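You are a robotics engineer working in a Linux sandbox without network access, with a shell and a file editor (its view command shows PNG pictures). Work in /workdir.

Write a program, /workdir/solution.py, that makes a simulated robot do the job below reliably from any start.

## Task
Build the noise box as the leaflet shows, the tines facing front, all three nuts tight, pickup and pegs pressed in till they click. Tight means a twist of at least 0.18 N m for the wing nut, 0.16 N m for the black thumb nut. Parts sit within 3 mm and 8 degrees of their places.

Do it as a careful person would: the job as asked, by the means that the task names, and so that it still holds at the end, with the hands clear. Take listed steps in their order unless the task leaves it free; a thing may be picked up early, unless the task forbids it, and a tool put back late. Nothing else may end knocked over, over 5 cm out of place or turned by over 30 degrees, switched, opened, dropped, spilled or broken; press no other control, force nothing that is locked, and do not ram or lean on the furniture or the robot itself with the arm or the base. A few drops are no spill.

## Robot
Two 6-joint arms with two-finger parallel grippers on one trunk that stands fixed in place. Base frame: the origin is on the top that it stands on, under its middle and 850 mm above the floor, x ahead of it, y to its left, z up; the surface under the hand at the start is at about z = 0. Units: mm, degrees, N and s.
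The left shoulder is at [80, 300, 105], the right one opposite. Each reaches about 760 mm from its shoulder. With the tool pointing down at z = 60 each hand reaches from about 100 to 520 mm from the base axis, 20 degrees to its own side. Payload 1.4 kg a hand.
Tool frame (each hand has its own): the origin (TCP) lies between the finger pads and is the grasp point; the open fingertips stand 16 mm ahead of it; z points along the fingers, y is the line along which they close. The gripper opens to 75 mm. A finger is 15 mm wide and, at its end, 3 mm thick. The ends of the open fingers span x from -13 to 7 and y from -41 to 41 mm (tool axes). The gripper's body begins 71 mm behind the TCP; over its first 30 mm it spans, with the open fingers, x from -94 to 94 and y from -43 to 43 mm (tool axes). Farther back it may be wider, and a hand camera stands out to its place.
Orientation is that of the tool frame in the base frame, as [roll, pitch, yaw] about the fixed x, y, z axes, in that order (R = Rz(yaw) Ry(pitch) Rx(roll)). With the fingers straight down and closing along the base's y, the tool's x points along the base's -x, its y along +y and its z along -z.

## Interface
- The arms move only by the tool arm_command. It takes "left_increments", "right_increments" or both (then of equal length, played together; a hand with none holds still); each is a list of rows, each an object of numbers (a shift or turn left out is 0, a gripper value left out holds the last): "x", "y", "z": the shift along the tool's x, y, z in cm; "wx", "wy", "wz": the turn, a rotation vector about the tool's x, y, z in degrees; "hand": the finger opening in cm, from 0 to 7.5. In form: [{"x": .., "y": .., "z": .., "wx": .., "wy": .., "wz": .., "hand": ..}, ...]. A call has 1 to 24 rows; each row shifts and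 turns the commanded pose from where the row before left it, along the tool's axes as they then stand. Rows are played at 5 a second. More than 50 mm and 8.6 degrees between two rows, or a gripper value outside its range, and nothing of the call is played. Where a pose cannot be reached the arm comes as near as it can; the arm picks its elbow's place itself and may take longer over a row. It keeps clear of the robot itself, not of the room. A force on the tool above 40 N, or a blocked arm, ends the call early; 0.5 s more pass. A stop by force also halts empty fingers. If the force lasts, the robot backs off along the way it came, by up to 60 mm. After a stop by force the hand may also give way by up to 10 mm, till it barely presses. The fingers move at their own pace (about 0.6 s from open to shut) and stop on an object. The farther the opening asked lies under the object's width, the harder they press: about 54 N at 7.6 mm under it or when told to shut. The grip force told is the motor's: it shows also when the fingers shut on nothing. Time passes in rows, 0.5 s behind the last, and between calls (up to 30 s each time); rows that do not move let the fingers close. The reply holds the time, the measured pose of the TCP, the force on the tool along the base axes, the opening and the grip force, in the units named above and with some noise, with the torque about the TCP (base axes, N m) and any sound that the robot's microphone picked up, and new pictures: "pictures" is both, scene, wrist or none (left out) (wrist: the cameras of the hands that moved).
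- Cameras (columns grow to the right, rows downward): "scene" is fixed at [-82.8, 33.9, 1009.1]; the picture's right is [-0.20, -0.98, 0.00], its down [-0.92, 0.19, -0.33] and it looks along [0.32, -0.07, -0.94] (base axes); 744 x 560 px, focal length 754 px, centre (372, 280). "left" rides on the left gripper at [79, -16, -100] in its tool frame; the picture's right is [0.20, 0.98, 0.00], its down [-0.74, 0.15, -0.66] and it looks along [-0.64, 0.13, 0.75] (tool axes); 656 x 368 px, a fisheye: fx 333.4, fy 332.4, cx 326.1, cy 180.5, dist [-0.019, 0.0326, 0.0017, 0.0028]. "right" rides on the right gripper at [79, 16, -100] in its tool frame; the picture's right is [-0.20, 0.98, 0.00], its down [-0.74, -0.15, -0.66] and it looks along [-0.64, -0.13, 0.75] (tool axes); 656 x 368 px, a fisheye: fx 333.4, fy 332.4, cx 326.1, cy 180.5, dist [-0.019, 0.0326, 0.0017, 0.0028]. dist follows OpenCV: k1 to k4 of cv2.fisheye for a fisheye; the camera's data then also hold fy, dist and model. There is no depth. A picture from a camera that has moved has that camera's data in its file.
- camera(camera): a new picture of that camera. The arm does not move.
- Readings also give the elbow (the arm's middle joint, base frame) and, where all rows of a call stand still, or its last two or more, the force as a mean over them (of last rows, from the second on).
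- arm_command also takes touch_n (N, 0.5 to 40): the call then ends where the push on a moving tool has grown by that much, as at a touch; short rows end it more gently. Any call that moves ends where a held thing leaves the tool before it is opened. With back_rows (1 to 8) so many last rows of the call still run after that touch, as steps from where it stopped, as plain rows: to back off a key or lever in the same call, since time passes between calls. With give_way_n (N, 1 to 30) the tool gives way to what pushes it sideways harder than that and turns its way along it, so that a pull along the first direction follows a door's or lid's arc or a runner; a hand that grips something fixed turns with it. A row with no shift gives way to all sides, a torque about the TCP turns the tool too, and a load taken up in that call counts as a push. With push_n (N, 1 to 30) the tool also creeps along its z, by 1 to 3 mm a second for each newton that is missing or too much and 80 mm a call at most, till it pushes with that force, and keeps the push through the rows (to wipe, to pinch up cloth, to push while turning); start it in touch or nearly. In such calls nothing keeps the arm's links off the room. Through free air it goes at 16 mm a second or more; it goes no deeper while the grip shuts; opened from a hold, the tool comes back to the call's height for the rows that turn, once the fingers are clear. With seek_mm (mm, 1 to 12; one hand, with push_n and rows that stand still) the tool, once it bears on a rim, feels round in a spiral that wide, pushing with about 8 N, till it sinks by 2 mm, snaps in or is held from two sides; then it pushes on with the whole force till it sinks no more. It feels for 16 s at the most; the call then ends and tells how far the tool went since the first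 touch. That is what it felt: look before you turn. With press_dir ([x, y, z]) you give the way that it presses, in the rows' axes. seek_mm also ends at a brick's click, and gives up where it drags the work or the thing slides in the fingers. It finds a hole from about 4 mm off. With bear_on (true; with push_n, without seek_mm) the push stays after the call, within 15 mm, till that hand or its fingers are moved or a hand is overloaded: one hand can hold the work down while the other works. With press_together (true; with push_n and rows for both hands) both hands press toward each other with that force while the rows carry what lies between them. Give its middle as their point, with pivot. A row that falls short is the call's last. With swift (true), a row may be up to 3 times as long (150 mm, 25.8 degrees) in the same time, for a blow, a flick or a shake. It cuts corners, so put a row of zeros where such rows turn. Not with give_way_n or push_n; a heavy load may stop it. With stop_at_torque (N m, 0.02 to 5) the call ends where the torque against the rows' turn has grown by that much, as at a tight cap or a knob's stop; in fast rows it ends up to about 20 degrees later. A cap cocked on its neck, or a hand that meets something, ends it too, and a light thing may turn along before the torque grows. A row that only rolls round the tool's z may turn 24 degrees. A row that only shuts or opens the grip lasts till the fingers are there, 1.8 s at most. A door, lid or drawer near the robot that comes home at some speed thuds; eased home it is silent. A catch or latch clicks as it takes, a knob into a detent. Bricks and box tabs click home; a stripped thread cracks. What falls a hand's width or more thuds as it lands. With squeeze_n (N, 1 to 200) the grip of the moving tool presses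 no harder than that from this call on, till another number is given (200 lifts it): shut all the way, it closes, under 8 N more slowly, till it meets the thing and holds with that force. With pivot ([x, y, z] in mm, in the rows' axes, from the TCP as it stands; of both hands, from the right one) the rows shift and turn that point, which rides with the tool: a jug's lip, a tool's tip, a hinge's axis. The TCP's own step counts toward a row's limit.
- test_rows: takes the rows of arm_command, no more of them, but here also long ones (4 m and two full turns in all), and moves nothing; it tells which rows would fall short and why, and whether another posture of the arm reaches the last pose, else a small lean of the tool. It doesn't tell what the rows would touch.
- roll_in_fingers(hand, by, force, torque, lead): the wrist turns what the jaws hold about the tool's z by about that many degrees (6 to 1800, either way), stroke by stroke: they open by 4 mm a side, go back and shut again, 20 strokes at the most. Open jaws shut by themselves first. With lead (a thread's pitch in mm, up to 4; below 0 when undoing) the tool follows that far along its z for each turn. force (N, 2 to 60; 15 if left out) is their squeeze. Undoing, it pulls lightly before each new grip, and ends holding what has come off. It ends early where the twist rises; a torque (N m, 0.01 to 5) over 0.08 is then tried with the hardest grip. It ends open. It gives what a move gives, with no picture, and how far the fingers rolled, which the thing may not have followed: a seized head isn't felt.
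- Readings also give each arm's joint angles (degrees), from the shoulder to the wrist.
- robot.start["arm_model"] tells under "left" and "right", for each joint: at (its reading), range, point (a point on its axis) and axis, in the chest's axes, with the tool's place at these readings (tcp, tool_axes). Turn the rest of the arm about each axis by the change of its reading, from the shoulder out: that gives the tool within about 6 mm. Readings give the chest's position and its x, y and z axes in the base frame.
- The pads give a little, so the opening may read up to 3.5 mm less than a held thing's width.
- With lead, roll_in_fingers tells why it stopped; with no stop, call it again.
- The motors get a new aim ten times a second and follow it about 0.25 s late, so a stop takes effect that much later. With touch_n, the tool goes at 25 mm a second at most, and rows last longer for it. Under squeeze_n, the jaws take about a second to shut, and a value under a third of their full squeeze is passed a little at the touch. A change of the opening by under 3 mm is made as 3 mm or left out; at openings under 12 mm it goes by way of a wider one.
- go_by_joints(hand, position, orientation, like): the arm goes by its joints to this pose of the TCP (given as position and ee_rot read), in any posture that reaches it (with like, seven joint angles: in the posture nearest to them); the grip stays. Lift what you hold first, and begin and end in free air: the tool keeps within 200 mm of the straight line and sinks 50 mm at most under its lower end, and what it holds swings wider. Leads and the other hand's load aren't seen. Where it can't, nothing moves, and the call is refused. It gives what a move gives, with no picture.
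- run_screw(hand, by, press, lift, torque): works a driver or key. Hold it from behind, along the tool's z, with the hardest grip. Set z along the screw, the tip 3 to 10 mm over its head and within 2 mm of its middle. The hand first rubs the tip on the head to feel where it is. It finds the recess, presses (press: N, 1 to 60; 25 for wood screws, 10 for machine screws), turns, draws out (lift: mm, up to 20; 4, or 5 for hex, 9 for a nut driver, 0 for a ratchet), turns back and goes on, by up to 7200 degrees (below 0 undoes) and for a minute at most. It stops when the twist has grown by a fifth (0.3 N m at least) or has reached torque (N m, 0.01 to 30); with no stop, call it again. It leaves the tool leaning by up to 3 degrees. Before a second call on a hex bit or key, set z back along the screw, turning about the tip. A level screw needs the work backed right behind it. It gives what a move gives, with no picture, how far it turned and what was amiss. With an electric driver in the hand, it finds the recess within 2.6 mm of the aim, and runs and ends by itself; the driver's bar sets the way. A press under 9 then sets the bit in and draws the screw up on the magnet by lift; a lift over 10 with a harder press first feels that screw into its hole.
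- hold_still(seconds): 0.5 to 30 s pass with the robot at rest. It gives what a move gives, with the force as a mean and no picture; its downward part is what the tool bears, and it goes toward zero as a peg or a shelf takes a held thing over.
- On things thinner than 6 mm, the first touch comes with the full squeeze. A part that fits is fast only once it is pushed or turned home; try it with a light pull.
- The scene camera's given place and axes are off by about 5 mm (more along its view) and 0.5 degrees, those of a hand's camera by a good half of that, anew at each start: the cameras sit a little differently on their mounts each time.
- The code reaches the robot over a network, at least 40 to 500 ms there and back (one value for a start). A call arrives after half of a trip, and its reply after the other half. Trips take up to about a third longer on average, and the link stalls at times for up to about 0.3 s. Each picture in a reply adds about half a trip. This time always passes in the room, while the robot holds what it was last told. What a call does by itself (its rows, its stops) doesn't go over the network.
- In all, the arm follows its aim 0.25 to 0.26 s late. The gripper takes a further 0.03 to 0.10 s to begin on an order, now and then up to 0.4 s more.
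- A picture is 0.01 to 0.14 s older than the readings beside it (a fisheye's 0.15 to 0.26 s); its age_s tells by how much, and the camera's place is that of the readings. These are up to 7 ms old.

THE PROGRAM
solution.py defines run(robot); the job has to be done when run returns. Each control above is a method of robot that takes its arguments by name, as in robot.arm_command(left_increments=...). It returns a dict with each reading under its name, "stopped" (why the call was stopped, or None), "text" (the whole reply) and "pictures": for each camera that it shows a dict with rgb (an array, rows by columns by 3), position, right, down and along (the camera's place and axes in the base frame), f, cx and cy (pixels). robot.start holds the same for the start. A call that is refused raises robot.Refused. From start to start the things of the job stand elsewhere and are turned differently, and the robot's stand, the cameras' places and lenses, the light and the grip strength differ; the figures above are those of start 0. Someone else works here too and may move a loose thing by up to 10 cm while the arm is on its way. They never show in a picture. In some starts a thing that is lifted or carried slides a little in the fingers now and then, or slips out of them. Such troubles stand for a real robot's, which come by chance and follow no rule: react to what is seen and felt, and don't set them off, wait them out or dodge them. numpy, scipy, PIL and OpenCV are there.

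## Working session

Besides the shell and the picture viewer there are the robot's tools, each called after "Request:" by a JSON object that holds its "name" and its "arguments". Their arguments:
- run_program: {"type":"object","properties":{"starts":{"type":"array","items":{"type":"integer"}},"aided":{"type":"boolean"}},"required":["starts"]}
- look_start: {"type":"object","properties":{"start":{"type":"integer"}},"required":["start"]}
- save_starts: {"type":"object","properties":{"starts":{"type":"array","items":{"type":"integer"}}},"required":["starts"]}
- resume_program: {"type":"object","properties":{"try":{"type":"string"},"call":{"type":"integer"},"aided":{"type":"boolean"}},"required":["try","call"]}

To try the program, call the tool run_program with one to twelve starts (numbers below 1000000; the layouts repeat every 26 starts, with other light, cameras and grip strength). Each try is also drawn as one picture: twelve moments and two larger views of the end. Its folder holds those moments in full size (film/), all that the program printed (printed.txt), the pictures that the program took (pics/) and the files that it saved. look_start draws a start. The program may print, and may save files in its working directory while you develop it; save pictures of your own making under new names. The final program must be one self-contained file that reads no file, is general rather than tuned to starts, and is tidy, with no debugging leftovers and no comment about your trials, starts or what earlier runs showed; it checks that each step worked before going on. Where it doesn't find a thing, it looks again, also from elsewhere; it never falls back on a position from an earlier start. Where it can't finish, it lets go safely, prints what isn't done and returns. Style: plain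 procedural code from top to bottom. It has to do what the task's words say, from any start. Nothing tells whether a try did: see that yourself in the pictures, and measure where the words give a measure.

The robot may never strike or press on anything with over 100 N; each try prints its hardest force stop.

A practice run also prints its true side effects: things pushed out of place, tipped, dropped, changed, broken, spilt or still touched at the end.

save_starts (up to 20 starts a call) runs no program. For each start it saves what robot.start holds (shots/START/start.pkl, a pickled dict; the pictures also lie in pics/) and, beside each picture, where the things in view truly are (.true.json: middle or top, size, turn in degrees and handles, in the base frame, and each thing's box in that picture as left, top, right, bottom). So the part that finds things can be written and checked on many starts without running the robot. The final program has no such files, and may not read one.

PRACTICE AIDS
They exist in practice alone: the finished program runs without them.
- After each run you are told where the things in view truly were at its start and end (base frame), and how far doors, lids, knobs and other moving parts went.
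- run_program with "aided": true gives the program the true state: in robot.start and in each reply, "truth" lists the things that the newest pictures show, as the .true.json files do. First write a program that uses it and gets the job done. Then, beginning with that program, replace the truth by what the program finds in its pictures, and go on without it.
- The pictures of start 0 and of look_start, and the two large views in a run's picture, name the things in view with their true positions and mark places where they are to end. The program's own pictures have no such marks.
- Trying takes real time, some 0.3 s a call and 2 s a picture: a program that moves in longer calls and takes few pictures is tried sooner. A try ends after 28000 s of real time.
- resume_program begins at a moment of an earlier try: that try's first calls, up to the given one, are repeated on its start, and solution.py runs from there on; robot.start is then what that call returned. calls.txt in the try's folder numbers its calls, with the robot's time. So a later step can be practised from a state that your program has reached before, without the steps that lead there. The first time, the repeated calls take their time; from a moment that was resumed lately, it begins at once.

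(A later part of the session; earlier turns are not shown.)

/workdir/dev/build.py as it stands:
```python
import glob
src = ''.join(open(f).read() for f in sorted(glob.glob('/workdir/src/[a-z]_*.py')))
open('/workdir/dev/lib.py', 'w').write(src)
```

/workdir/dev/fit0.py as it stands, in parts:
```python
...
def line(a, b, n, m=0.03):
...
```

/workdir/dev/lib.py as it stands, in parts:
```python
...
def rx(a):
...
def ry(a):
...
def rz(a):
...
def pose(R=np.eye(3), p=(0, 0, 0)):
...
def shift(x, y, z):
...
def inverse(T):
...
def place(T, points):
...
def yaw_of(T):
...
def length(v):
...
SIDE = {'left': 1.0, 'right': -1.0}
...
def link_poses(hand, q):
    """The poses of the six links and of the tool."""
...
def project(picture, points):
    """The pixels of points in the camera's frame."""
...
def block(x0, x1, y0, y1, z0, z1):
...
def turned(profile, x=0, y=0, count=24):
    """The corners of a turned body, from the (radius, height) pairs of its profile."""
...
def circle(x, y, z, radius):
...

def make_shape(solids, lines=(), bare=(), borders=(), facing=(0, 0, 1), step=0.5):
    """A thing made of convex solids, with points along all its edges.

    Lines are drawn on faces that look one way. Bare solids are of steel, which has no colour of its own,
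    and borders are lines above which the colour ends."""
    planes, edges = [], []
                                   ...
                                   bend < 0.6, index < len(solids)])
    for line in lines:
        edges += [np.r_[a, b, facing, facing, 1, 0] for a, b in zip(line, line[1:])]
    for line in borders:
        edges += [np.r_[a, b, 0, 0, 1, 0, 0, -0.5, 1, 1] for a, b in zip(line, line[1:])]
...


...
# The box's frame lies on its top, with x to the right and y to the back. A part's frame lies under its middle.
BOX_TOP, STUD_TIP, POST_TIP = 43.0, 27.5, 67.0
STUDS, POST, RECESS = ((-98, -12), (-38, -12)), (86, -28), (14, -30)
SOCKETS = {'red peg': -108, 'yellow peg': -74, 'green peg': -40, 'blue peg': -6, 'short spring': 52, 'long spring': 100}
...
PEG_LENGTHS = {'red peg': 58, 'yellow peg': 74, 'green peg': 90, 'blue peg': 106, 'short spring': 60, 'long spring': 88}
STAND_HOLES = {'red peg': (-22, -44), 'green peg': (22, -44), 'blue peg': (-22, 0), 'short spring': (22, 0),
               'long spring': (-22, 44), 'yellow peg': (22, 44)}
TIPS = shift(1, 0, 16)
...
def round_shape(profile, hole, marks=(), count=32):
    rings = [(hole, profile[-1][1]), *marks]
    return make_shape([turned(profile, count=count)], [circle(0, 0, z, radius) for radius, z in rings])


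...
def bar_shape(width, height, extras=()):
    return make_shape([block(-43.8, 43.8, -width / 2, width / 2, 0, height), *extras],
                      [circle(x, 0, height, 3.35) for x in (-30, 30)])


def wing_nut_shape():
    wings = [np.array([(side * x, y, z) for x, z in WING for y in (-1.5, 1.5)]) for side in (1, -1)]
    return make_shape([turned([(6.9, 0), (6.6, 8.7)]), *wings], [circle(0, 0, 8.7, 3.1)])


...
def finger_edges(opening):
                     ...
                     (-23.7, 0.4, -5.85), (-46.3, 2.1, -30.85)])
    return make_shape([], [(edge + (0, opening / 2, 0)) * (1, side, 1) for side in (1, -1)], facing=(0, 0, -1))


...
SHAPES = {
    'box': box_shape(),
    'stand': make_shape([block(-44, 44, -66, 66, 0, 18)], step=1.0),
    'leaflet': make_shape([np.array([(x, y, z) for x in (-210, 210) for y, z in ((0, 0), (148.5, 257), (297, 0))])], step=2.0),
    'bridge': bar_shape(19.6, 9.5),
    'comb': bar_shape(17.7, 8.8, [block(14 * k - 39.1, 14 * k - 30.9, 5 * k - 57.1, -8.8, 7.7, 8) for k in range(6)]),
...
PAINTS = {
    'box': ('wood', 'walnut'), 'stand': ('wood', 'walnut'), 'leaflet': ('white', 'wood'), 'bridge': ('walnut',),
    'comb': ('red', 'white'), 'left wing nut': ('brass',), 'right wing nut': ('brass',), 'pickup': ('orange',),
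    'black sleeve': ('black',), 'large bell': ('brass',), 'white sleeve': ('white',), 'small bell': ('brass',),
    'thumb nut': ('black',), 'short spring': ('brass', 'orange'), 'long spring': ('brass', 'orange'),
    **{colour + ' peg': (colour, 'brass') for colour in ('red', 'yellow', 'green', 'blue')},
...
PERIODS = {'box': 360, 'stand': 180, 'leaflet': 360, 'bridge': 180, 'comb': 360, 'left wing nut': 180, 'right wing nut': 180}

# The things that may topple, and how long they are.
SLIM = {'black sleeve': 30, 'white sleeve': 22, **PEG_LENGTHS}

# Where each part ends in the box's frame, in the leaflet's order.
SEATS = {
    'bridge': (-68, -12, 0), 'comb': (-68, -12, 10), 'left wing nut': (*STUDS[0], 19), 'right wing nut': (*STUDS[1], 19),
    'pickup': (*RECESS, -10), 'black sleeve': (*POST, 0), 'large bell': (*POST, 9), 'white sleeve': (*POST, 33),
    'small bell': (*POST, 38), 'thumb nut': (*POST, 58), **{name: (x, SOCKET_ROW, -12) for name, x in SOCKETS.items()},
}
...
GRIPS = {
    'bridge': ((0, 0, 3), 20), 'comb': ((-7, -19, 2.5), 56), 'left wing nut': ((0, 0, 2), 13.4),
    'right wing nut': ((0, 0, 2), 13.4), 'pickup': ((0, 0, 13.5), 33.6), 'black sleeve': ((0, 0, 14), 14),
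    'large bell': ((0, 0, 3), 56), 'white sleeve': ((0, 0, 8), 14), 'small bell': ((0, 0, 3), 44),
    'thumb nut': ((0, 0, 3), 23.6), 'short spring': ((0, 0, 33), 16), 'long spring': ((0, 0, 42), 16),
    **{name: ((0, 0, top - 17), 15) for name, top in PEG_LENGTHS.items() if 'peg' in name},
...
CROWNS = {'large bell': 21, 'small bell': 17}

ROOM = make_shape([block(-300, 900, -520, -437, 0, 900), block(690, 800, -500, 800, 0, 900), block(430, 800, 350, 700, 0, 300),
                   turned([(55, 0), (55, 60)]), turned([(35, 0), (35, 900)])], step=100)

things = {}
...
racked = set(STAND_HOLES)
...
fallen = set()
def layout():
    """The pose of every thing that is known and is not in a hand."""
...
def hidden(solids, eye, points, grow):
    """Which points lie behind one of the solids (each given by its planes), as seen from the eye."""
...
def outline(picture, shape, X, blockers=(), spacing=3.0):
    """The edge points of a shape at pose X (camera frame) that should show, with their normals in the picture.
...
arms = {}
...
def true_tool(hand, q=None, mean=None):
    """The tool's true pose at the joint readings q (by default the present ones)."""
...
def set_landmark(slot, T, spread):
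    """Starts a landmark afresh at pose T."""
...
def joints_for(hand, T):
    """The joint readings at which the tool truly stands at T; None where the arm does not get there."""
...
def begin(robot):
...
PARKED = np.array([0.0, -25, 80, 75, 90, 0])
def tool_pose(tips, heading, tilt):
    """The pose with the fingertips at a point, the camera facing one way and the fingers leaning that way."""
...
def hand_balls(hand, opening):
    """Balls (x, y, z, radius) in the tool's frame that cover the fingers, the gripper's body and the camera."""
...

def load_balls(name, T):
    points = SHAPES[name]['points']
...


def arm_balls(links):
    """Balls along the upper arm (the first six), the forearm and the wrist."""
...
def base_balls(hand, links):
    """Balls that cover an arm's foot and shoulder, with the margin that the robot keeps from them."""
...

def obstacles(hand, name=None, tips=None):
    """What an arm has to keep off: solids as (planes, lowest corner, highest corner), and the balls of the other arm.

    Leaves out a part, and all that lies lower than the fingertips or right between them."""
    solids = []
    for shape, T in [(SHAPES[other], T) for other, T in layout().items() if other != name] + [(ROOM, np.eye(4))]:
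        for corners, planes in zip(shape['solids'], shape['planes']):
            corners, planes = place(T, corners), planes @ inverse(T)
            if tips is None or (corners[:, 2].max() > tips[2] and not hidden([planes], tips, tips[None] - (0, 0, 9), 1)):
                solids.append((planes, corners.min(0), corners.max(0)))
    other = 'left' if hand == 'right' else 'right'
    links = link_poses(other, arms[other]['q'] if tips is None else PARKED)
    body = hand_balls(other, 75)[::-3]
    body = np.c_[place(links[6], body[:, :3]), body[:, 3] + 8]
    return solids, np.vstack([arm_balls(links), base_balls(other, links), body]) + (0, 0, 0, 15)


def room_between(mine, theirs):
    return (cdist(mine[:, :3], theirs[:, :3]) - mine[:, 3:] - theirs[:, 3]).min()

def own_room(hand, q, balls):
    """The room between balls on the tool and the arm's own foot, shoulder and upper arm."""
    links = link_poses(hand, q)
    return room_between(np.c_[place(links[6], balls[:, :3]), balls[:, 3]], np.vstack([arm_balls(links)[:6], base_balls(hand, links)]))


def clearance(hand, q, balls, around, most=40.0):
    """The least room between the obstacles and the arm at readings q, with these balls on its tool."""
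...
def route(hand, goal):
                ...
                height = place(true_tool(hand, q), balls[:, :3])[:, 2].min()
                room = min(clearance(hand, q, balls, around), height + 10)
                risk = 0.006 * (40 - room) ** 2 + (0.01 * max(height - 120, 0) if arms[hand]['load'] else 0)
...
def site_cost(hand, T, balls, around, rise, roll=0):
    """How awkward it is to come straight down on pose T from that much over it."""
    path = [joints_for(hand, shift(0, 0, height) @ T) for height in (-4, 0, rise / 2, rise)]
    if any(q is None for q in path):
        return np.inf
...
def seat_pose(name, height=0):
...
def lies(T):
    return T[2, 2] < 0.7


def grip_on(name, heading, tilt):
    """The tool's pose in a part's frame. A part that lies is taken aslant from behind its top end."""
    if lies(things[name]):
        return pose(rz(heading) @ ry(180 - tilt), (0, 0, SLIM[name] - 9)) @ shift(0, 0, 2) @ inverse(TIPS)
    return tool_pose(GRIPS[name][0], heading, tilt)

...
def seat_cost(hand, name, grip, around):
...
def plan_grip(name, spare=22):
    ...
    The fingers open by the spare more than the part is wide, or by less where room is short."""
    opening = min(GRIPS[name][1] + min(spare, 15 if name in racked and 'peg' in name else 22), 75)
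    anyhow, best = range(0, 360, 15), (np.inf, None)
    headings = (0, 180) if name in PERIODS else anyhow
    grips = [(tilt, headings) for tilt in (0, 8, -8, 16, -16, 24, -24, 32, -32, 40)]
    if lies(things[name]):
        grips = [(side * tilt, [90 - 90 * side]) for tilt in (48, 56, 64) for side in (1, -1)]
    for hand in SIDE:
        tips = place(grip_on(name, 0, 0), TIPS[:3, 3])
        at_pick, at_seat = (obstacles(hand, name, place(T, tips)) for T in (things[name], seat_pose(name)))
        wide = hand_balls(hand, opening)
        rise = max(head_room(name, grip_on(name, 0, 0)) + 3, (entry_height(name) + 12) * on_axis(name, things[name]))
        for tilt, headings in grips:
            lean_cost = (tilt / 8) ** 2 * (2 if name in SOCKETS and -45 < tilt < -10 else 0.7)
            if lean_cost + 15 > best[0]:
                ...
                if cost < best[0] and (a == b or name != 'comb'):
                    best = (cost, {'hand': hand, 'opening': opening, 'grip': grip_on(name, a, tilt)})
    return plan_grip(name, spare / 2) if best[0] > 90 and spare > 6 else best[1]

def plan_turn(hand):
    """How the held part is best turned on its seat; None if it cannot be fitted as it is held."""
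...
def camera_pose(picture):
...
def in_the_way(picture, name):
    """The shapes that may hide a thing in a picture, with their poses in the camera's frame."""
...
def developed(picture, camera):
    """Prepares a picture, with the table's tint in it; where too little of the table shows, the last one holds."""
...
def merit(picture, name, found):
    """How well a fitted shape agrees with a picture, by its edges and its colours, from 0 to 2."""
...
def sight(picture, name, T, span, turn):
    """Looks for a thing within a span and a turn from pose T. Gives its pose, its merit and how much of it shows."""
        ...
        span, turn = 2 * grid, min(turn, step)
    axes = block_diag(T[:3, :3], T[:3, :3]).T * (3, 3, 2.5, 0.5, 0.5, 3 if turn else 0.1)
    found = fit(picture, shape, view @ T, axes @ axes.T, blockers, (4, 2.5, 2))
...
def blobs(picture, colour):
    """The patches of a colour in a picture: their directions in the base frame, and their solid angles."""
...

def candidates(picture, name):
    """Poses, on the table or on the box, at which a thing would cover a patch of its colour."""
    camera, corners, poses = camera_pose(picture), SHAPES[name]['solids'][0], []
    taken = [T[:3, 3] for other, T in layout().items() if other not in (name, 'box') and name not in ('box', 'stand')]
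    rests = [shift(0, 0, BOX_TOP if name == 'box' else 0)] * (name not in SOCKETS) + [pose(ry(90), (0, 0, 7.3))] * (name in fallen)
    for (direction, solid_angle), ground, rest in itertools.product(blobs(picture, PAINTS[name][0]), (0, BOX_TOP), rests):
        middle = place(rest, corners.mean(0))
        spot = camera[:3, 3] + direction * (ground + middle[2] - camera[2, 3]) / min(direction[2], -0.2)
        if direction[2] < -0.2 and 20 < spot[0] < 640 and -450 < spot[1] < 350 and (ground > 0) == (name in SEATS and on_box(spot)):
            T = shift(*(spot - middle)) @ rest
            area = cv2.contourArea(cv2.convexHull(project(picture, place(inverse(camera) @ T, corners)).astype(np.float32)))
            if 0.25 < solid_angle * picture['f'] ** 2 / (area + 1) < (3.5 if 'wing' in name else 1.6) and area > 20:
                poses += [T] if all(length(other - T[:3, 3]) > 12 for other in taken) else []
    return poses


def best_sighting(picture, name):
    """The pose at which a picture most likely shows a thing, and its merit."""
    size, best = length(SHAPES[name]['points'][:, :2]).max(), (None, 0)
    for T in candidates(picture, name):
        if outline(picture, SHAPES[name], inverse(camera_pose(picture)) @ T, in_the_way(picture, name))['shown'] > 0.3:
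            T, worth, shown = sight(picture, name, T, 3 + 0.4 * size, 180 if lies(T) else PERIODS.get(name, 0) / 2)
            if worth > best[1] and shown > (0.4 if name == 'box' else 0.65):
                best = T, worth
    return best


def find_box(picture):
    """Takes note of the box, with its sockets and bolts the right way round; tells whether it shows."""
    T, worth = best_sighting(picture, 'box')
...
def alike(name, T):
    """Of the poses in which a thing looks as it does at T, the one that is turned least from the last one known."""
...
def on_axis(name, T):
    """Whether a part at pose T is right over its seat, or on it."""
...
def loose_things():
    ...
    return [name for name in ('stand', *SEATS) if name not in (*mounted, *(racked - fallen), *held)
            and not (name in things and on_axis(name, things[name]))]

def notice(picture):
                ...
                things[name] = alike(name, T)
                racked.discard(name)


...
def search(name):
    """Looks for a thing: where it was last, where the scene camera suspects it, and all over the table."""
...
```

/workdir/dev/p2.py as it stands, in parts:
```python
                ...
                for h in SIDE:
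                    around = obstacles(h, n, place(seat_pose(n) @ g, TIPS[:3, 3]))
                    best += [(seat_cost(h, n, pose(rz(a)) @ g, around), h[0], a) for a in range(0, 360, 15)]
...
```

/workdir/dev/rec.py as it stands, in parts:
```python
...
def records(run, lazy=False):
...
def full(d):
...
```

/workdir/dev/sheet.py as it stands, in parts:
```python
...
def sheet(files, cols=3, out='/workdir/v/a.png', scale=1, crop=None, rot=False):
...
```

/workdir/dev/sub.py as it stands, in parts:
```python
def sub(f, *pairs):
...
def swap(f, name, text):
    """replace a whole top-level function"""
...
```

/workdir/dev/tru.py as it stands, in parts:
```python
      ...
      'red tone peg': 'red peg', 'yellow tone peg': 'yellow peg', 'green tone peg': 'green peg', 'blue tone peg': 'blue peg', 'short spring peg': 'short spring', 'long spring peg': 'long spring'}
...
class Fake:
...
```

View /workdir/v/a.png

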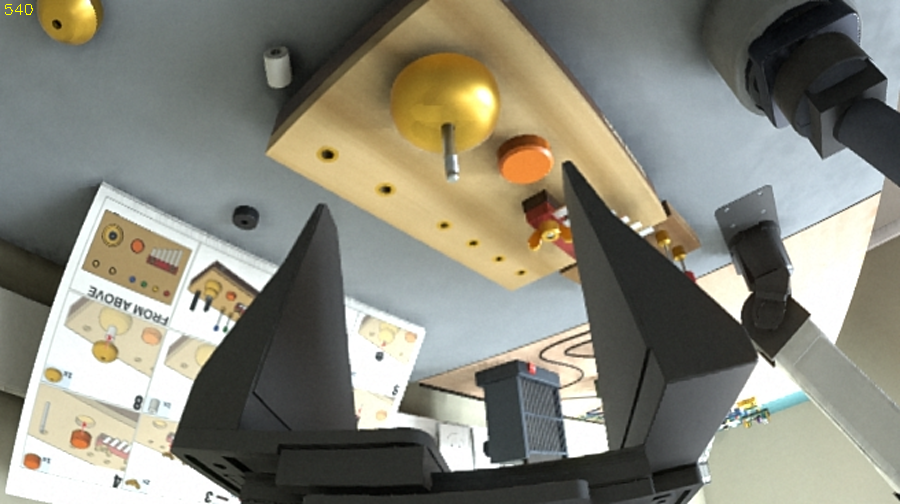

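```bash
cd /workdir; cp -r src src_v031; cat > /tmp/e.py <<'E'
from sub import *
sub('b_shapes', "def make_shape(solids, lines=(), bare=(), borders=(), facing=(0, 0, 1), step=0.5):", "def make_shape(solids, lines=(), under=(), bare=(), borders=(), step=0.5):",
    "Lines are drawn on faces that look one way. Bare solids are of steel, which has no colour of its own,\n    and borders are lines above which the colour ends.",
    "Lines are drawn on faces that look up, and under on those that look down. Bare solids are of steel, which has\n    no colour of its own, and borders are lines above which the colour ends.",
    """    for line in lines:
        edges += [np.r_[a, b, facing, facing, 1, 0] for a, b in zip(line, line[1:])]
""", """    for group, up in ((lines, 1), (under, -1)):
        edges += [np.r_[a, b, 0, 0, up, 0, 0, up, 1, 0] for line in group for a, b in zip(line, line[1:])]
""")
sub('c_parts', "make_shape([], [(edge + (0, opening / 2, 0)) * (1, side, 1) for side in (1, -1)], facing=(0, 0, -1))", "make_shape([], under=[(edge + (0, opening / 2, 0)) * (1, side, 1) for side in (1, -1)])",
    "[circle(0, 0, z, radius) for radius, z in rings])", "[circle(0, 0, z, radius) for radius, z in rings],\n                      [circle(0, 0, 0, hole)] * (profile[0][0] < 12))",
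    """                      [circle(x, 0, height, 3.35) for x in (-30, 30)])""", """                      *([circle(x, 0, z, 3.35) for x in (-30, 30)] for z in (height, 0)))""",
    "[circle(0, 0, 8.7, 3.1)])", "[circle(0, 0, 8.7, 3.1)], [circle(0, 0, 0, 3.1)])",
    """# The things that may topple, and how long they are.
SLIM = {'black sleeve': 30, 'white sleeve': 22, **PEG_LENGTHS}
""", """# By what turns from upright a part may come to rest when it falls. A peg may also lean on something.
FALLS = {
    'comb': [ry(180)], 'left wing nut': [ry(180), rx(90)], 'right wing nut': [ry(180), rx(90)], 'pickup': [ry(180), ry(90)],
    'black sleeve': [ry(90)], 'large bell': [ry(180)], 'white sleeve': [ry(90)], 'small bell': [ry(180)], 'thumb nut': [ry(90)],
    **{name: [ry(90 + slope) for slope in (0, 12, -12, 24, -24, -40)] for name in SOCKETS},
}

# How high on its axis a fallen part can be taken, and how wide it is there.
WAISTS = {
    'comb': [(2, 17.7)], 'left wing nut': [(11, 31.6)], 'right wing nut': [(11, 31.6)], 'pickup': [(8, 33.8)],
    'black sleeve': [(15, 14)], 'large bell': [(4, 56)], 'white sleeve': [(11, 14)], 'small bell': [(4, 44)], 'thumb nut': [(5, 23.6)],
    **{name: [(top - 9, 15), (17, 13)] for name, top in PEG_LENGTHS.items() if 'peg' in name},
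    **{name: [(z, 16) for z in range(top - 10, 15, -16)] for name, top in PEG_LENGTHS.items() if 'spring' in name},
}

# The parts whose two ends are alike.
REVERSIBLE = ('black sleeve', 'white sleeve', 'thumb nut')
""",
    "ROOM = make_shape([block(-300, 900, -520, -437, 0, 900), block(690, 800, -500, 800, 0, 900), block(430, 800, 350, 700, 0, 300),\n                   turned(",
    "ROOM = make_shape([block(-300, 900, -500, 800, -50, 0), block(-300, 900, -520, -437, 0, 900), block(690, 800, -500, 800, 0, 900),\n                   block(430, 800, 350, 700, 0, 300), turned(",
    "BOX_TOP, STUD_TIP, POST_TIP = 43.0, 27.5, 67.0", "BOX_TOP, STAND_TOP, STUD_TIP, POST_TIP = 43.0, 18.0, 27.5, 67.0",
    "block(-44, 44, -66, 66, 0, 18)", "block(-44, 44, -66, 66, 0, STAND_TOP)")

swap('g_planning', 'obstacles', '''
def obstacles(hand, name=None, tips=None):
    """What an arm has to keep off: solids as (planes, lowest corner, highest corner), the other arm's balls, and floors.

    Leaves out a part. Floors are the solids that lie lower than the fingertips, if those are given."""
    solids, floors = [], []
    for shape, T in [(SHAPES[other], T) for other, T in layout().items() if other != name] + [(ROOM, np.eye(4))]:
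        for corners, planes in zip(shape['solids'], shape['planes']):
            corners, planes = place(T, corners), planes @ inverse(T)
            if tips is not None and corners[:, 2].max() <= tips[2]:
                floors.append((planes, corners.min(0), corners.max(0)))
            elif tips is None or not hidden([planes], tips, tips[None] - (0, 0, 9), 1):
                solids.append((planes, corners.min(0), corners.max(0)))
    other = 'left' if hand == 'right' else 'right'
    links = link_poses(other, arms[other]['q'] if tips is None else PARKED)
    body = hand_balls(other, 75)[::-3]
    body = np.c_[place(links[6], body[:, :3]), body[:, 3] + 8]
    return solids, np.vstack([arm_balls(links), base_balls(other, links), body]) + (0, 0, 0, 15), floors
''')
swap('g_planning', 'clearance', '''
def room_to(solids, balls, most):
    """The least room between some solids and some balls."""
    centres, radii, room = balls[:, :3], balls[:, 3], most
    low, high = (centres - radii[:, None]).min(0) - most, (centres + radii[:, None]).max(0) + most
    for planes, first, last in solids:
        if (first < high).all() and (last > low).all():
            outside = length(np.maximum(np.maximum(first - centres, centres - last), 0)) - radii
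            near = outside < room
            if near.any():
                beyond = (centres[near] @ planes[:, :3].T + planes[:, 3]).max(1) - radii[near]
                room = min(room, np.where(beyond < 0, beyond, np.maximum(beyond, outside[near])).min())
    return room


def clearance(hand, q, balls, around, most=40.0):
    """The least room between the obstacles and the arm at readings q, with these balls on its tool."""
    every = np.vstack([place_balls(true_tool(hand, q), balls), arm_balls(link_poses(hand, q))[2:]])
    return room_to(around[0], every, min(most, room_between(every, around[1]), own_room(hand, q, balls)))


def off_floors(T, balls, floors):
    """The room between the floors and the tool at T, less a margin for all but the fingertips."""
    return room_to(floors, place_balls(T, np.c_[balls[:, :3], balls[:, 3] + np.clip(-balls[:, 2] / 15, 0, 5)]), 100)
''')
sub('g_planning', "def load_balls(name, T):", "def place_balls(T, balls):\n    return np.c_[place(T, balls[:, :3]), balls[:, 3]]\n\n\ndef load_balls(name, T):",
    "    body = hand_balls(other, 75)[::-3]\n    body = np.c_[place(links[6], body[:, :3]), body[:, 3] + 8]\n", "    body = place_balls(links[6], hand_balls(other, 75)[::-3] + (0, 0, 0, 8))\n",
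    "room_between(np.c_[place(links[6], balls[:, :3]), balls[:, 3]], np.vstack", "room_between(place_balls(links[6], balls), np.vstack",
    "room = min(clearance(hand, q, balls, around), height + 10)", "room = clearance(hand, q, balls, around)",
    """    path = [joints_for(hand, shift(0, 0, height) @ T) for height in (-4, 0, rise / 2, rise)]
""", """    if off_floors(T, balls, around[2]) < 0.5:
        return np.inf
    path = [joints_for(hand, shift(0, 0, height) @ T) for height in (-4, 0, rise / 2, rise)]
""", "return T[2, 2] < 0.7", "return T[2, 2] < 0.85")
swap('g_planning', 'grip_on', '''
def grip_on(name, heading, tilt):
    """The tool's pose in an upright part's frame."""
    return tool_pose(GRIPS[name][0], heading, tilt)
''')
sub('g_planning', '''    opening = min(GRIPS[name][1] + min(spare''', '''    if lies(things[name]):
        return plan_rescue(name)
    opening = min(GRIPS[name][1] + min(spare''',
    '''    grips = [(tilt, headings) for tilt in (0, 8, -8, 16, -16, 24, -24, 32, -32, 40)]
    if lies(things[name]):
        grips = [(side * tilt, [90 - 90 * side]) for tilt in (48, 56, 64) for side in (1, -1)]
''', '', "        tips = place(grip_on(name, 0, 0), TIPS[:3, 3])\n", "", "obstacles(hand, name, place(T, tips)) for", "obstacles(hand, name, place(T, GRIPS[name][0])) for",
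    "for tilt, headings in grips:", "for tilt in (0, 8, -8, 16, -16, 24, -24, 32, -32, 40):", "if name in SOCKETS and -45 < tilt < -10", "if name in SOCKETS and tilt < -10",
    "{'hand': hand, 'opening': opening, 'grip': grip_on(name, a, tilt)}", "{'hand': hand, 'width': GRIPS[name][1], 'opening': opening,\n                                   'grip': grip_on(name, a, tilt), 'fits': True}",
    '''def plan_turn(hand):''', '''def slant_of(name, axis, direction):
    """The angle between a part's axis and a direction."""
    along = axis @ direction
    return np.degrees(np.arccos(np.clip(abs(along) if name in REVERSIBLE else along, -1, 1)))


def grip_on_fallen(waist, heading, tilt):
    return tool_pose(waist + rz(heading) @ (tilt / 12, 0, -4), heading, tilt)


def plan_rescue(name):
    """Like plan_grip, for a fallen part. It is taken aslant, so that the hand can turn it upright.

    A peg cannot stand, and goes straight into its socket; where it cannot be taken so, it is first moved into the open."""
    T, choices = things[name], []
    across = T[:3, 0] if 'wing' in name else T[:3, 1] if name == 'comb' else np.cross(T[:3, 2], (0, 0, 1))
    headings = np.degrees(np.arctan2(across[1], across[0])) + (np.array([90, 270]) if length(across) > 0.3 else np.arange(0, 360, 30))
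    for hand, (height, width) in itertools.product(SIDE, WAISTS[name]):
        waist = place(T, (0, 0, height))
        around = obstacles(hand, name, waist - (0, 0, 4))
        for spare, heading, tilt in itertools.product((18, 8), headings, range(-48, 49, 6)):
            tool = grip_on_fallen(waist, heading, tilt)
            plan = {'hand': hand, 'width': width, 'opening': min(width + spare, 75), 'grip': inverse(T) @ tool, 'fits': False}
            cost = site_cost(hand, tool, hand_balls(hand, plan['opening']), around, 30) + 200 / spare
            slant = slant_of(name, T[:3, 2], -tool[:3, 2])
            if cost < np.inf and name in SOCKETS and height > 25 and 40 < slant < 67:
                at_seat = obstacles(hand, name, place(seat_pose(name), (0, 0, height)))
                seat = min(seat_cost(hand, name, pose(rz(turn)) @ plan['grip'], at_seat) for turn in range(0, 360, 15))
                choices.append((cost + seat, dict(plan, fits=True)))
            choices.append((cost + (40 + (tilt / 12) ** 2 if name in SOCKETS else 2 * max(slant, 42)), plan))
    cost, plan = min(choices, key=lambda choice: choice[0])
    return plan if cost < np.inf else None


def open_spots(hand, name):
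    """The roomiest points of the table within easy reach of a hand, the handiest first."""
    solids = obstacles(hand, name, np.array([0, 0, 1]))[0]
    spots = [np.array((x, y, 0.0)) for x, y in itertools.product(range(120, 480, 30), range(-360, 300, 30))]
    return sorted(spots, key=lambda spot: abs(length(spot[:2] - (60, 300 * SIDE[hand])) - 300) / 4
                  - room_to(solids, np.r_[spot + (0, 0, 8), 0][None], 80))[:12]


def plan_release(hand):
    """The tool's pose for setting the held part down in the open: a peg level, another part as upright as can be.

    An upturned bell tips over only from beyond its edge, and is let go from a little higher for that."""
    load, attitudes = arms[hand]['load'], []
    name, balls = load['name'], hand_balls(hand, min(arms[hand]['opening'] + 15, 75))
    points, around = SHAPES[name]['points'], obstacles(hand, name, np.array([0, 0, 1]))
    for tilt in range(-80, 81, 2):
        T = pose(ry(180 - tilt))
        low, high = np.sort(place(T @ load['pose'], points)[:, 2])[[0, -1]]
        T = shift(0, 0, 0.5 - low) @ T
        drop, slant = max(1 - off_floors(shift(0, 0, 99) @ T, balls, around[2]) + 99, 0), slant_of(name, (T @ load['pose'])[:3, 2], (0, 0, 1))
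        amiss = abs(slant - 90) if name in SOCKETS else slant
        attitudes.append((amiss + drop * (0.2 if name in CROWNS and slant > 54 else 3), shift(0, 0, drop) @ T))
    best = (np.inf, None)
    for amiss, attitude in sorted(attitudes, key=lambda attitude: attitude[0])[:12:3]:
        middle = place(attitude @ load['pose'], points).mean(0) * (1, 1, 0)
        for spot, heading in itertools.product(open_spots(hand, name), range(0, 360, 30)):
            T = pose(rz(heading), spot) @ shift(*-middle) @ attitude
            cost = 2 * amiss
            if cost + 7 < best[0]:
                cost += site_cost(hand, T, balls, around, 40)
                cost += 300 / max(room_to(around[0], load_balls(name, T @ load['pose']), 60), 0.1)
            if cost < best[0] and name in SOCKETS:
                X = T @ load['pose']
                again = grip_on_fallen(place(X, (0, 0, WAISTS[name][0][0])) * (1, 1, 0) + (0, 0, 7.5), yaw_of(X @ pose(ry(90))), 30)
                cost += min(site_cost(hand, again, balls, around, 30), 60)
            if cost + 7 < best[0] and 2 * amiss < cost:
                best = cost + 7, T
    return best[1]


def plan_turn(hand):''')

swap('h_finding', 'on_box', '''
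def over(name, point, margin=0):
    """Whether a point is over the box or the stand."""
    half = SHAPES[name]['solids'][0].max(0)[:2]
    return name in layout() and (np.abs(place(inverse(layout()[name]), point)[:2]) < half + margin).all()


def rests(name):
    """The poses in which a thing may rest over the origin, each with the height of its ground."""
    if name in ('box', 'stand'):
        return [(shift(0, 0, BOX_TOP * (name == 'box')), 0)]
    turns = [np.eye(3)] * (name not in SOCKETS) + FALLS.get(name, []) * (name in fallen)
    return [(pose(R, (0, 0, ground - (SHAPES[name]['points'] @ R[2]).min())), ground)
            for R in turns for ground in (0, STAND_TOP, BOX_TOP)]
''')
swap('h_finding', 'candidates', '''
def candidates(picture, name):
    """Poses, on the table, the stand or the box, at which a thing would cover a patch of its colour."""
    camera, corners, colour = camera_pose(picture), SHAPES[name]['solids'][0], PAINTS[name][0]
    taken = [place(T, solid.mean(0)) - camera[:3, 3] for other, T in layout().items() for solid in SHAPES[other]['solids']
             if other != name and other in SEATS and colour in PAINTS[other]]
    poses = [things['stand'] @ shift(*STAND_HOLES[name], 6)] if name in SOCKETS and 'stand' in things else []
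    for (direction, solid_angle), (rest, ground) in itertools.product(blobs(picture, colour), rests(name)):
        middle = place(rest, corners.mean(0))
        spot = camera[:3, 3] + direction * (middle[2] - camera[2, 3]) / min(direction[2], -0.2)
        if direction[2] > -0.2 or not (20 < spot[0] < 640 and -450 < spot[1] < 400):
            continue
        if {0: name in SEATS and spot[2] < BOX_TOP and over('box', spot), STAND_TOP: not over('stand', spot, 30 * (name in SOCKETS)),
                BOX_TOP: not over('box', spot, 20 * (name in SOCKETS))}[ground]:
            continue
        T = shift(*(spot - middle)) @ rest
        area = cv2.contourArea(cv2.convexHull(project(picture, place(inverse(camera) @ T, corners)).astype(np.float32)))
        if 0.25 < solid_angle * picture['f'] ** 2 / (area + 1) < (3.5 if 'wing' in name else 1.6) and area > 20:
            poses += [T] if all(length(np.cross(direction, other)) > 8 for other in taken) else []
    return poses


def shaded(picture):
    """The picture with its brightness measured against the shade around each pixel."""
    levels = np.clip((picture['tints'][..., 2] - picture['table'][2]) * 100 + 100, 40, 100).astype(np.uint8)
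    return dict(picture, paints={}, table=picture['table'] + (cv2.medianBlur(levels, 61)[..., None] / 100 - 1) * (0, 0, 1))
''')
swap('h_finding', 'best_sighting', '''
def best_sighting(picture, name):
    """The pose at which a picture most likely shows a thing, and its merit."""
    size, best = length(SHAPES[name]['points'][:, :2]).max(), (None, 0)
    for view in [picture] + ([shaded(picture)] if PAINTS[name][0] in ('white', 'black') else []):
        for T in candidates(view, name):
            if outline(view, SHAPES[name], inverse(camera_pose(view)) @ T, in_the_way(view, name))['shown'] > 0.3:
                turn = 180 if T[2, 2] > -0.9 and lies(T) else PERIODS.get(name, 0) / 2
                T, worth, shown = sight(view, name, T, 3 + 0.4 * size, turn)
                if worth > best[1] and shown > (0.4 if name == 'box' else 0.65):
                    best = T, worth
    return best
''')
sub('h_finding', "            and not (name in things and on_axis(name, things[name]))]", "            and not (name in things and (lies(things[name]) or on_axis(name, things[name])))]",
    "                racked.discard(name)\n", "                (racked.add if name in SOCKETS and not lies(T) else racked.discard)(name)\n",
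    "* (3, 3, 2.5, 0.5, 0.5, 3 if turn else 0.1)", "* (3, 3, 2.5, lean, lean, 3 if turn else 0.1)",
    "    axes = block_diag(T[:3, :3], T[:3, :3]).T", "    lean = 4 if lies(T) and name in SOCKETS else 0.5\n    axes = block_diag(T[:3, :3], T[:3, :3]).T")
E
cd /workdir/dev && PYTHONPATH=.:$PYTHONPATH python3 /tmp/e.py && python3 build.py; cat > d1.py <<'E'
"""detection of the dropped parts"""
from tru import *
from rec import *
import time, sys
for s in map(int, sys.argv[1:]):
    R = records(f'030_start{s}'); begin(Fake(full(R[0][2]))); out = []
    for i, r in enumerate(R):
        if r[0] != 'mark': continue
        m = r[1]; n = m['name']; d = full(R[i - 1][2]); cam, p = list(d['pictures'].items())[0]
        key = [k for k, v in TN.items() if v == n] or ['wing nut']
        lib.camera_pose = lambda p: m['C']; lib.camera_seat = lambda h, mean=None: m['seat']
        L = dict(m['layout']); set_landmark('box', L.pop('box'), (1,) * 6); things.clear(); things.update(L); fallen.clear(); fallen.add(n); arms[cam]['opening'] = m['opening']
        P = developed(p, cam); t0 = time.time(); nc = len(lib.candidates(P, n)); T, w = lib.best_sighting(P, n)
        ts = [t for t in d.get('truth') or [] if t['name'] == key[0]]
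        txt = f'{s} {n[:9]:9} c{nc} {time.time() - t0:.0f}s '
        if T is not None:
            pts = place(T, SHAPES[n]['points']); c = (pts.max(0) + pts.min(0)) / 2
            t = min(ts, key=lambda t: length(t['centre'] - c)) if ts else None
            txt += f"{w:.2f} tilt {np.degrees(np.arccos(T[2, 2])):.0f} z{c[2]:.0f} | " + (f"true {t['tilt']} z{t['centre'][2]:.0f} d{length(t['centre'] - c):.0f}" if t else 'not in view')
        else: txt += f"none | {[(t['tilt'], t['centre'][2]) for t in ts]}"
        print(txt, flush=True)
E
export OMP_NUM_THREADS=1; (python3 d1.py 130 131 132 133 134 135 > /tmp/a.txt 2>&1 & python3 d1.py 136 137 138 139 140 141 > /tmp/b.txt 2>&1; wait); cat /tmp/a.txt /tmp/b.txt | paste - - | cut -c1-150
```

```text
130 left wing c19 1s 1.47 tilt 90 z7 | true 90 z7 d7	130 left wing c24 2s 1.42 tilt 90 z7 | true 90 z7 d7
130 thumb nut c2 0s 1.66 tilt 90 z12 | true 90 z11 d2	130 thumb nut c5 1s 0.81 tilt 90 z12 | true 90 z11 d218
130 white sle c4 0s 1.84 tilt 90 z7 | true 90 z7 d1	130 white sle c2 0s 1.40 tilt 90 z7 | true 90 z7 d1
130 short spr c35 4s 1.12 tilt 78 z31 | true 90 z8 d24	130 short spr c37 5s 1.20 tilt 78 z13 | true 90 z8 d5
130 yellow pe c25 4s 1.62 tilt 114 z19 | true 108 z18 d2	130 yellow pe c19 3s 1.62 tilt 102 z13 | true 108 z18 d6
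/workdir/dev/d1.py:19: RuntimeWarning: invalid value encountered in arccos	  txt += f"{w:.2f} tilt {np.degrees(np.arccos(T[2, 2])):.0f} z{c[2]:.0f} | 
131 right win c30 2s 1.63 tilt nan z8 | true 180 z9 d8	131 right win c31 1s 1.60 tilt nan z8 | true 180 z9 d9
131 comb      c2 1s 1.43 tilt nan z4 | true 180 z5 d5	131 comb      c2 1s 1.36 tilt nan z4 | true 180 z5 d5
131 white sle c15 1s 1.76 tilt nan z11 | true 0 z11 d8	131 white sle c22 1s 1.44 tilt nan z11 | true 0 z11 d8
131 long spri c25 6s 1.23 tilt 50 z76 | true 90 z8 d152	131 long spri c31 7s 1.28 tilt 78 z16 | true 90 z8 d11
131 green peg c13 3s 1.56 tilt 90 z26 | true 89 z25 d3	131 green peg c13 4s 1.49 tilt 90 z25 | true 89 z25 d3
132 left wing c27 1s 1.67 tilt nan z8 | true 180 z9 d13	132 left wing c21 1s 1.88 tilt 180 z8 | true 180 z9 d12
132 large bel c4 0s 1.98 tilt 0 z12 | true 0 z12 d9	132 large bel c2 0s 2.00 tilt 0 z12 | true 0 z12 d13
132 black sle c2 0s 1.86 tilt 0 z15 | true 0 z15 d6	132 black sle c6 0s 1.80 tilt 0 z15 | true 0 z15 d6
132 red peg   c13 1s 1.60 tilt 0 z35 | true 0 z35 d11	132 red peg   c16 1s 1.58 tilt 50 z22 | true 0 z35 d48
132 blue peg  c13 4s 1.26 tilt 90 z25 | not in view	132 blue peg  c7 2s 1.73 tilt 102 z16 | not in view
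133 right win c23 1s 1.62 tilt 180 z8 | true 180 z9 d11	133 right win c24 1s 1.63 tilt 180 z8 | true 180 z9 d11
133 small bel c4 0s 1.28 tilt nan z10 | true 180 z10 d7	133 small bel c8 0s 1.33 tilt nan z10 | true 180 z10 d6
133 black sle c4 0s 1.84 tilt 90 z7 | true 90 z7 d4	133 black sle c5 1s 1.90 tilt 90 z7 | true 90 z7 d4
133 yellow pe c34 5s 1.67 tilt 90 z7 | true 103 z15 d20	133 yellow pe c13 3s 1.70 tilt 102 z13 | true 103 z15 d17
133 short spr c52 8s 1.27 tilt 78 z13 | true 90 z8 d310	133 short spr c75 9s 1.55 tilt 50 z24 | true 90 z8 d60
134 left wing c31 1s 1.75 tilt nan z8 | true 180 z9 d11	134 left wing c24 1s 1.73 tilt 180 z8 | true 180 z9 d11
134 pickup    c0 0s none | [(0, 11.0)]	134 pickup    c3 0s 1.80 tilt 0 z10 | true 0 z11 d10
134 white sle c4 0s 1.41 tilt nan z11 | true 0 z11 d11	134 white sle c2 0s 1.88 tilt 0 z11 | true 0 z11 d11
134 green peg c7 1s 1.67 tilt 90 z8 | true 89 z7 d9	134 green peg c8 2s 1.79 tilt 90 z7 | true 89 z7 d9
134 long spri c39 9s 1.26 tilt 78 z16 | true 100 z16 d7	134 long spri c23 6s 1.54 tilt 102 z16 | true 100 z16 d10
135 right win c24 2s 1.71 tilt nan z8 | true 0 z9 d6	135 right win c24 1s 1.75 tilt nan z8 | true 0 z9 d7
135 bridge    c1 0s 1.89 tilt nan z5 | true 0 z5 d8	135 bridge    c1 0s 1.77 tilt nan z5 | true 0 z5 d9
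135 white sle c10 0s 1.80 tilt 90 z7 | true 90 z7 d8	135 white sle c6 0s 1.85 tilt 90 z7 | true 90 z7 d8
135 blue peg  c13 4s 1.61 tilt 66 z26 | not in view	135 blue peg  c13 4s 1.31 tilt 102 z16 | not in view
135 red peg   c2 0s 1.19 tilt 50 z22 | true 88 z7 d352	135 red peg   c8 1s 1.61 tilt 90 z8 | true 88 z7 d1
/workdir/dev/d1.py:19: RuntimeWarning: invalid value encountered in arccos	  txt += f"{w:.2f} tilt {np.degrees(np.arccos(T[2, 2])):.0f} z{c[2]:.0f} | 
136 left wing c24 1s 1.65 tilt nan z8 | true 0 z9 d19	136 left wing c24 1s 1.55 tilt nan z8 | true 0 z9 d18
136 thumb nut c3 0s 0.36 tilt 90 z12 | true 90 z11 d352	136 thumb nut c6 0s 1.34 tilt 90 z12 | true 90 z11 d18
136 black sle c2 1s 1.66 tilt nan z15 | true 0 z15 d17	136 black sle c9 1s 1.90 tilt 0 z15 | true 0 z15 d18
136 yellow pe c27 4s 1.55 tilt 114 z19 | true 110 z19 d13	136 yellow pe c10 2s 1.40 tilt 66 z19 | true 110 z19 d24
137 right win c8 0s 1.78 tilt nan z8 | true 180 z9 d5	137 right win c26 1s 1.58 tilt 180 z8 | true 180 z9 d5
137 comb      c2 1s 1.74 tilt 0 z4 | true 0 z5 d4	137 comb      c2 1s 1.80 tilt 0 z4 | true 0 z5 d5
137 black sle c0 0s 0.78 tilt 90 z7 | true 90 z7 d366	137 black sle c2 0s 0.22 tilt 0 z15 | true 90 z7 d52
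137 long spri c30 9s 1.03 tilt 90 z26 | true 91 z26 d9	137 long spri c12 2s 1.29 tilt 114 z23 | true 91 z26 d452
137 green peg c7 1s 1.80 tilt 90 z8 | true 89 z7 d5	137 green peg c9 2s 1.66 tilt 90 z7 | true 89 z7 d5
138 left wing c6 0s none | [(90, 7.0), (0, 9.0)]	138 left wing c14 1s 0.64 tilt nan z51 | true 0 z9 d141
138 large bel c2 0s 2.00 tilt 0 z12 | true 0 z12 d13	138 large bel c2 0s 2.00 tilt 0 z12 | true 0 z12 d13
138 white sle c11 0s 1.60 tilt nan z11 | true 0 z11 d11	138 white sle c6 0s 1.82 tilt nan z11 | true 0 z11 d12
138 red peg   c8 1s 1.38 tilt 50 z22 | true 88 z25 d318	138 red peg   c1 0s 0.20 tilt 0 z35 | true 88 z25 d45
138 blue peg  c10 3s 1.43 tilt 102 z16 | not in view	138 blue peg  c1 0s 0.43 tilt 0 z59 | not in view
139 right win c21 1s 1.66 tilt nan z8 | true 180 z9 d10	139 right win c23 1s 1.63 tilt nan z8 | true 180 z9 d10
139 small bel c2 0s 1.31 tilt nan z10 | true 180 z10 d12	139 small bel c2 0s 1.25 tilt nan z10 | true 180 z10 d10
139 white sle c8 1s 1.63 tilt nan z11 | true 0 z11 d8	139 white sle c2 0s 1.35 tilt nan z11 | true 0 z11 d8
139 yellow pe c21 3s 1.72 tilt 90 z7 | true 103 z15 d13	139 yellow pe c9 1s 1.73 tilt 102 z13 | true 103 z15 d9
139 short spr c71 6s 1.32 tilt 90 z8 | true 90 z8 d8	139 short spr c74 13s 1.29 tilt 78 z13 | true 90 z8 d10
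140 left wing c17 1s 1.50 tilt 0 z8 | true 8 z9 d10	140 left wing c9 0s 1.39 tilt 0 z8 | true 8 z9 d8
140 pickup    c0 0s none | [(0, 11.0)]	140 pickup    c3 0s 1.79 tilt nan z10 | true 0 z11 d14
140 black sle c8 1s 1.75 tilt nan z15 | true 0 z15 d10	140 black sle c6 1s 1.64 tilt nan z15 | true 0 z15 d11
140 green peg c12 2s 1.24 tilt 90 z50 | true 67 z38 d17	140 green peg c8 3s 1.01 tilt 50 z75 | true 67 z38 d41
140 long spri c27 7s 0.85 tilt 50 z51 | true 91 z26 d94	140 long spri c48 12s 1.33 tilt 78 z34 | true 91 z26 d102
141 right win c27 1s 1.57 tilt nan z8 | true 180 z9 d10	141 right win c19 1s 1.63 tilt nan z8 | true 180 z9 d10
141 bridge    c1 0s 1.91 tilt nan z5 | true 0 z5 d9	141 bridge    c1 0s 1.74 tilt nan z5 | true 0 z5 d9
141 black sle c0 0s 0.70 tilt 90 z7 | true 90 z7 d314	141 black sle c0 0s 0.74 tilt 90 z7 | true 90 z7 d224
141 blue peg  c13 4s 1.53 tilt 90 z25 | not in view	141 blue peg  c13 4s 1.46 tilt 102 z34 | not in view
141 red peg   c13 2s 1.44 tilt 90 z26 | true 88 z25 d9	141 red peg   c14 2s 1.49 tilt 50 z22 | true 88 z25 d6
```

```bash
cd /workdir/dev; cat > d1.py <<'E'
"""detection of the dropped parts: d1.py filter out starts..."""
from tru import *
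from rec import *
from sheet import sheet
import time, sys, re
ims = []
for s in map(int, sys.argv[3:]):
    R = records(f'030_start{s}'); begin(Fake(full(R[0][2]))); out = []
    for i, r in enumerate(R):
        if r[0] != 'mark' or not re.search(sys.argv[1], f"{s} {r[1]['name']}"): continue
        m = r[1]; n = m['name']; d = full(R[i - 1][2]); cam, p = list(d['pictures'].items())[0]
        key = [k for k, v in TN.items() if v == n] or ['wing nut']
        lib.camera_pose = lambda p: m['C']; lib.camera_seat = lambda h, mean=None: m['seat']
        L = dict(m['layout']); set_landmark('box', L.pop('box'), (1,) * 6); things.clear(); things.update(L); fallen.clear(); fallen.add(n); arms[cam]['opening'] = m['opening']
        P = developed(p, cam); t0 = time.time(); nc = len(lib.candidates(P, n)); T, w = lib.best_sighting(P, n)
        ts = [t for t in d.get('truth') or [] if t['name'] == key[0]]
        txt = f'{s} {n[:9]:9} c{nc} {time.time() - t0:.0f}s '; im = cv2.resize(cv2.imread(R[i - 1][2]['pictures'][cam]['file']), None, fx=2, fy=2, interpolation=cv2.INTER_CUBIC); px = np.array([328, 184])
        if T is not None:
            pts = place(T, SHAPES[n]['points']); c = (pts.max(0) + pts.min(0)) / 2
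            t = min(ts, key=lambda t: length(t['centre'] - c)) if ts else None
            txt += f"{w:.2f} t{np.degrees(np.arccos(np.clip(T[2, 2], -1, 1))):.0f} z{c[2]:.0f} | " + (f"{t['tilt']} z{t['centre'][2]:.0f} d{length(t['centre'] - c):.0f}" if t else '?')
            e = outline(P, SHAPES[n], inverse(m['C']) @ T, lib.in_the_way(P, n))['pixels']; px = e.mean(0).astype(int)
            for u in e: cv2.circle(im, tuple((2 * u + .5).astype(int)), 1, (255, 0, 255), -1)
        else: txt += f"none | {[(t['tilt'], t['centre'][2]) for t in ts]}"
        im = cv2.copyMakeBorder(im, 200, 200, 200, 200, 0)[2 * px[1] + 75:2 * px[1] + 325, 2 * px[0] + 75:2 * px[0] + 325].copy(); cv2.putText(im, txt[:3] + txt[txt.index('s ', 14) + 1:], (2, 12), 0, .4, (0, 255, 255), 1); ims.append(im)
        print(txt, flush=True)
sheet(ims, 6, out=f'/workdir/v/{sys.argv[2]}.png')
E
export OMP_NUM_THREADS=1; (python3 d1.py spring a 130 131 133 134 137 139 140 > /tmp/a.txt 2>&1 & python3 d1.py '(132|135|136|138|140|141).*peg' b 132 135 136 138 140 141 > /tmp/b.txt 2>&1; wait)
```

```text
(no output)
```

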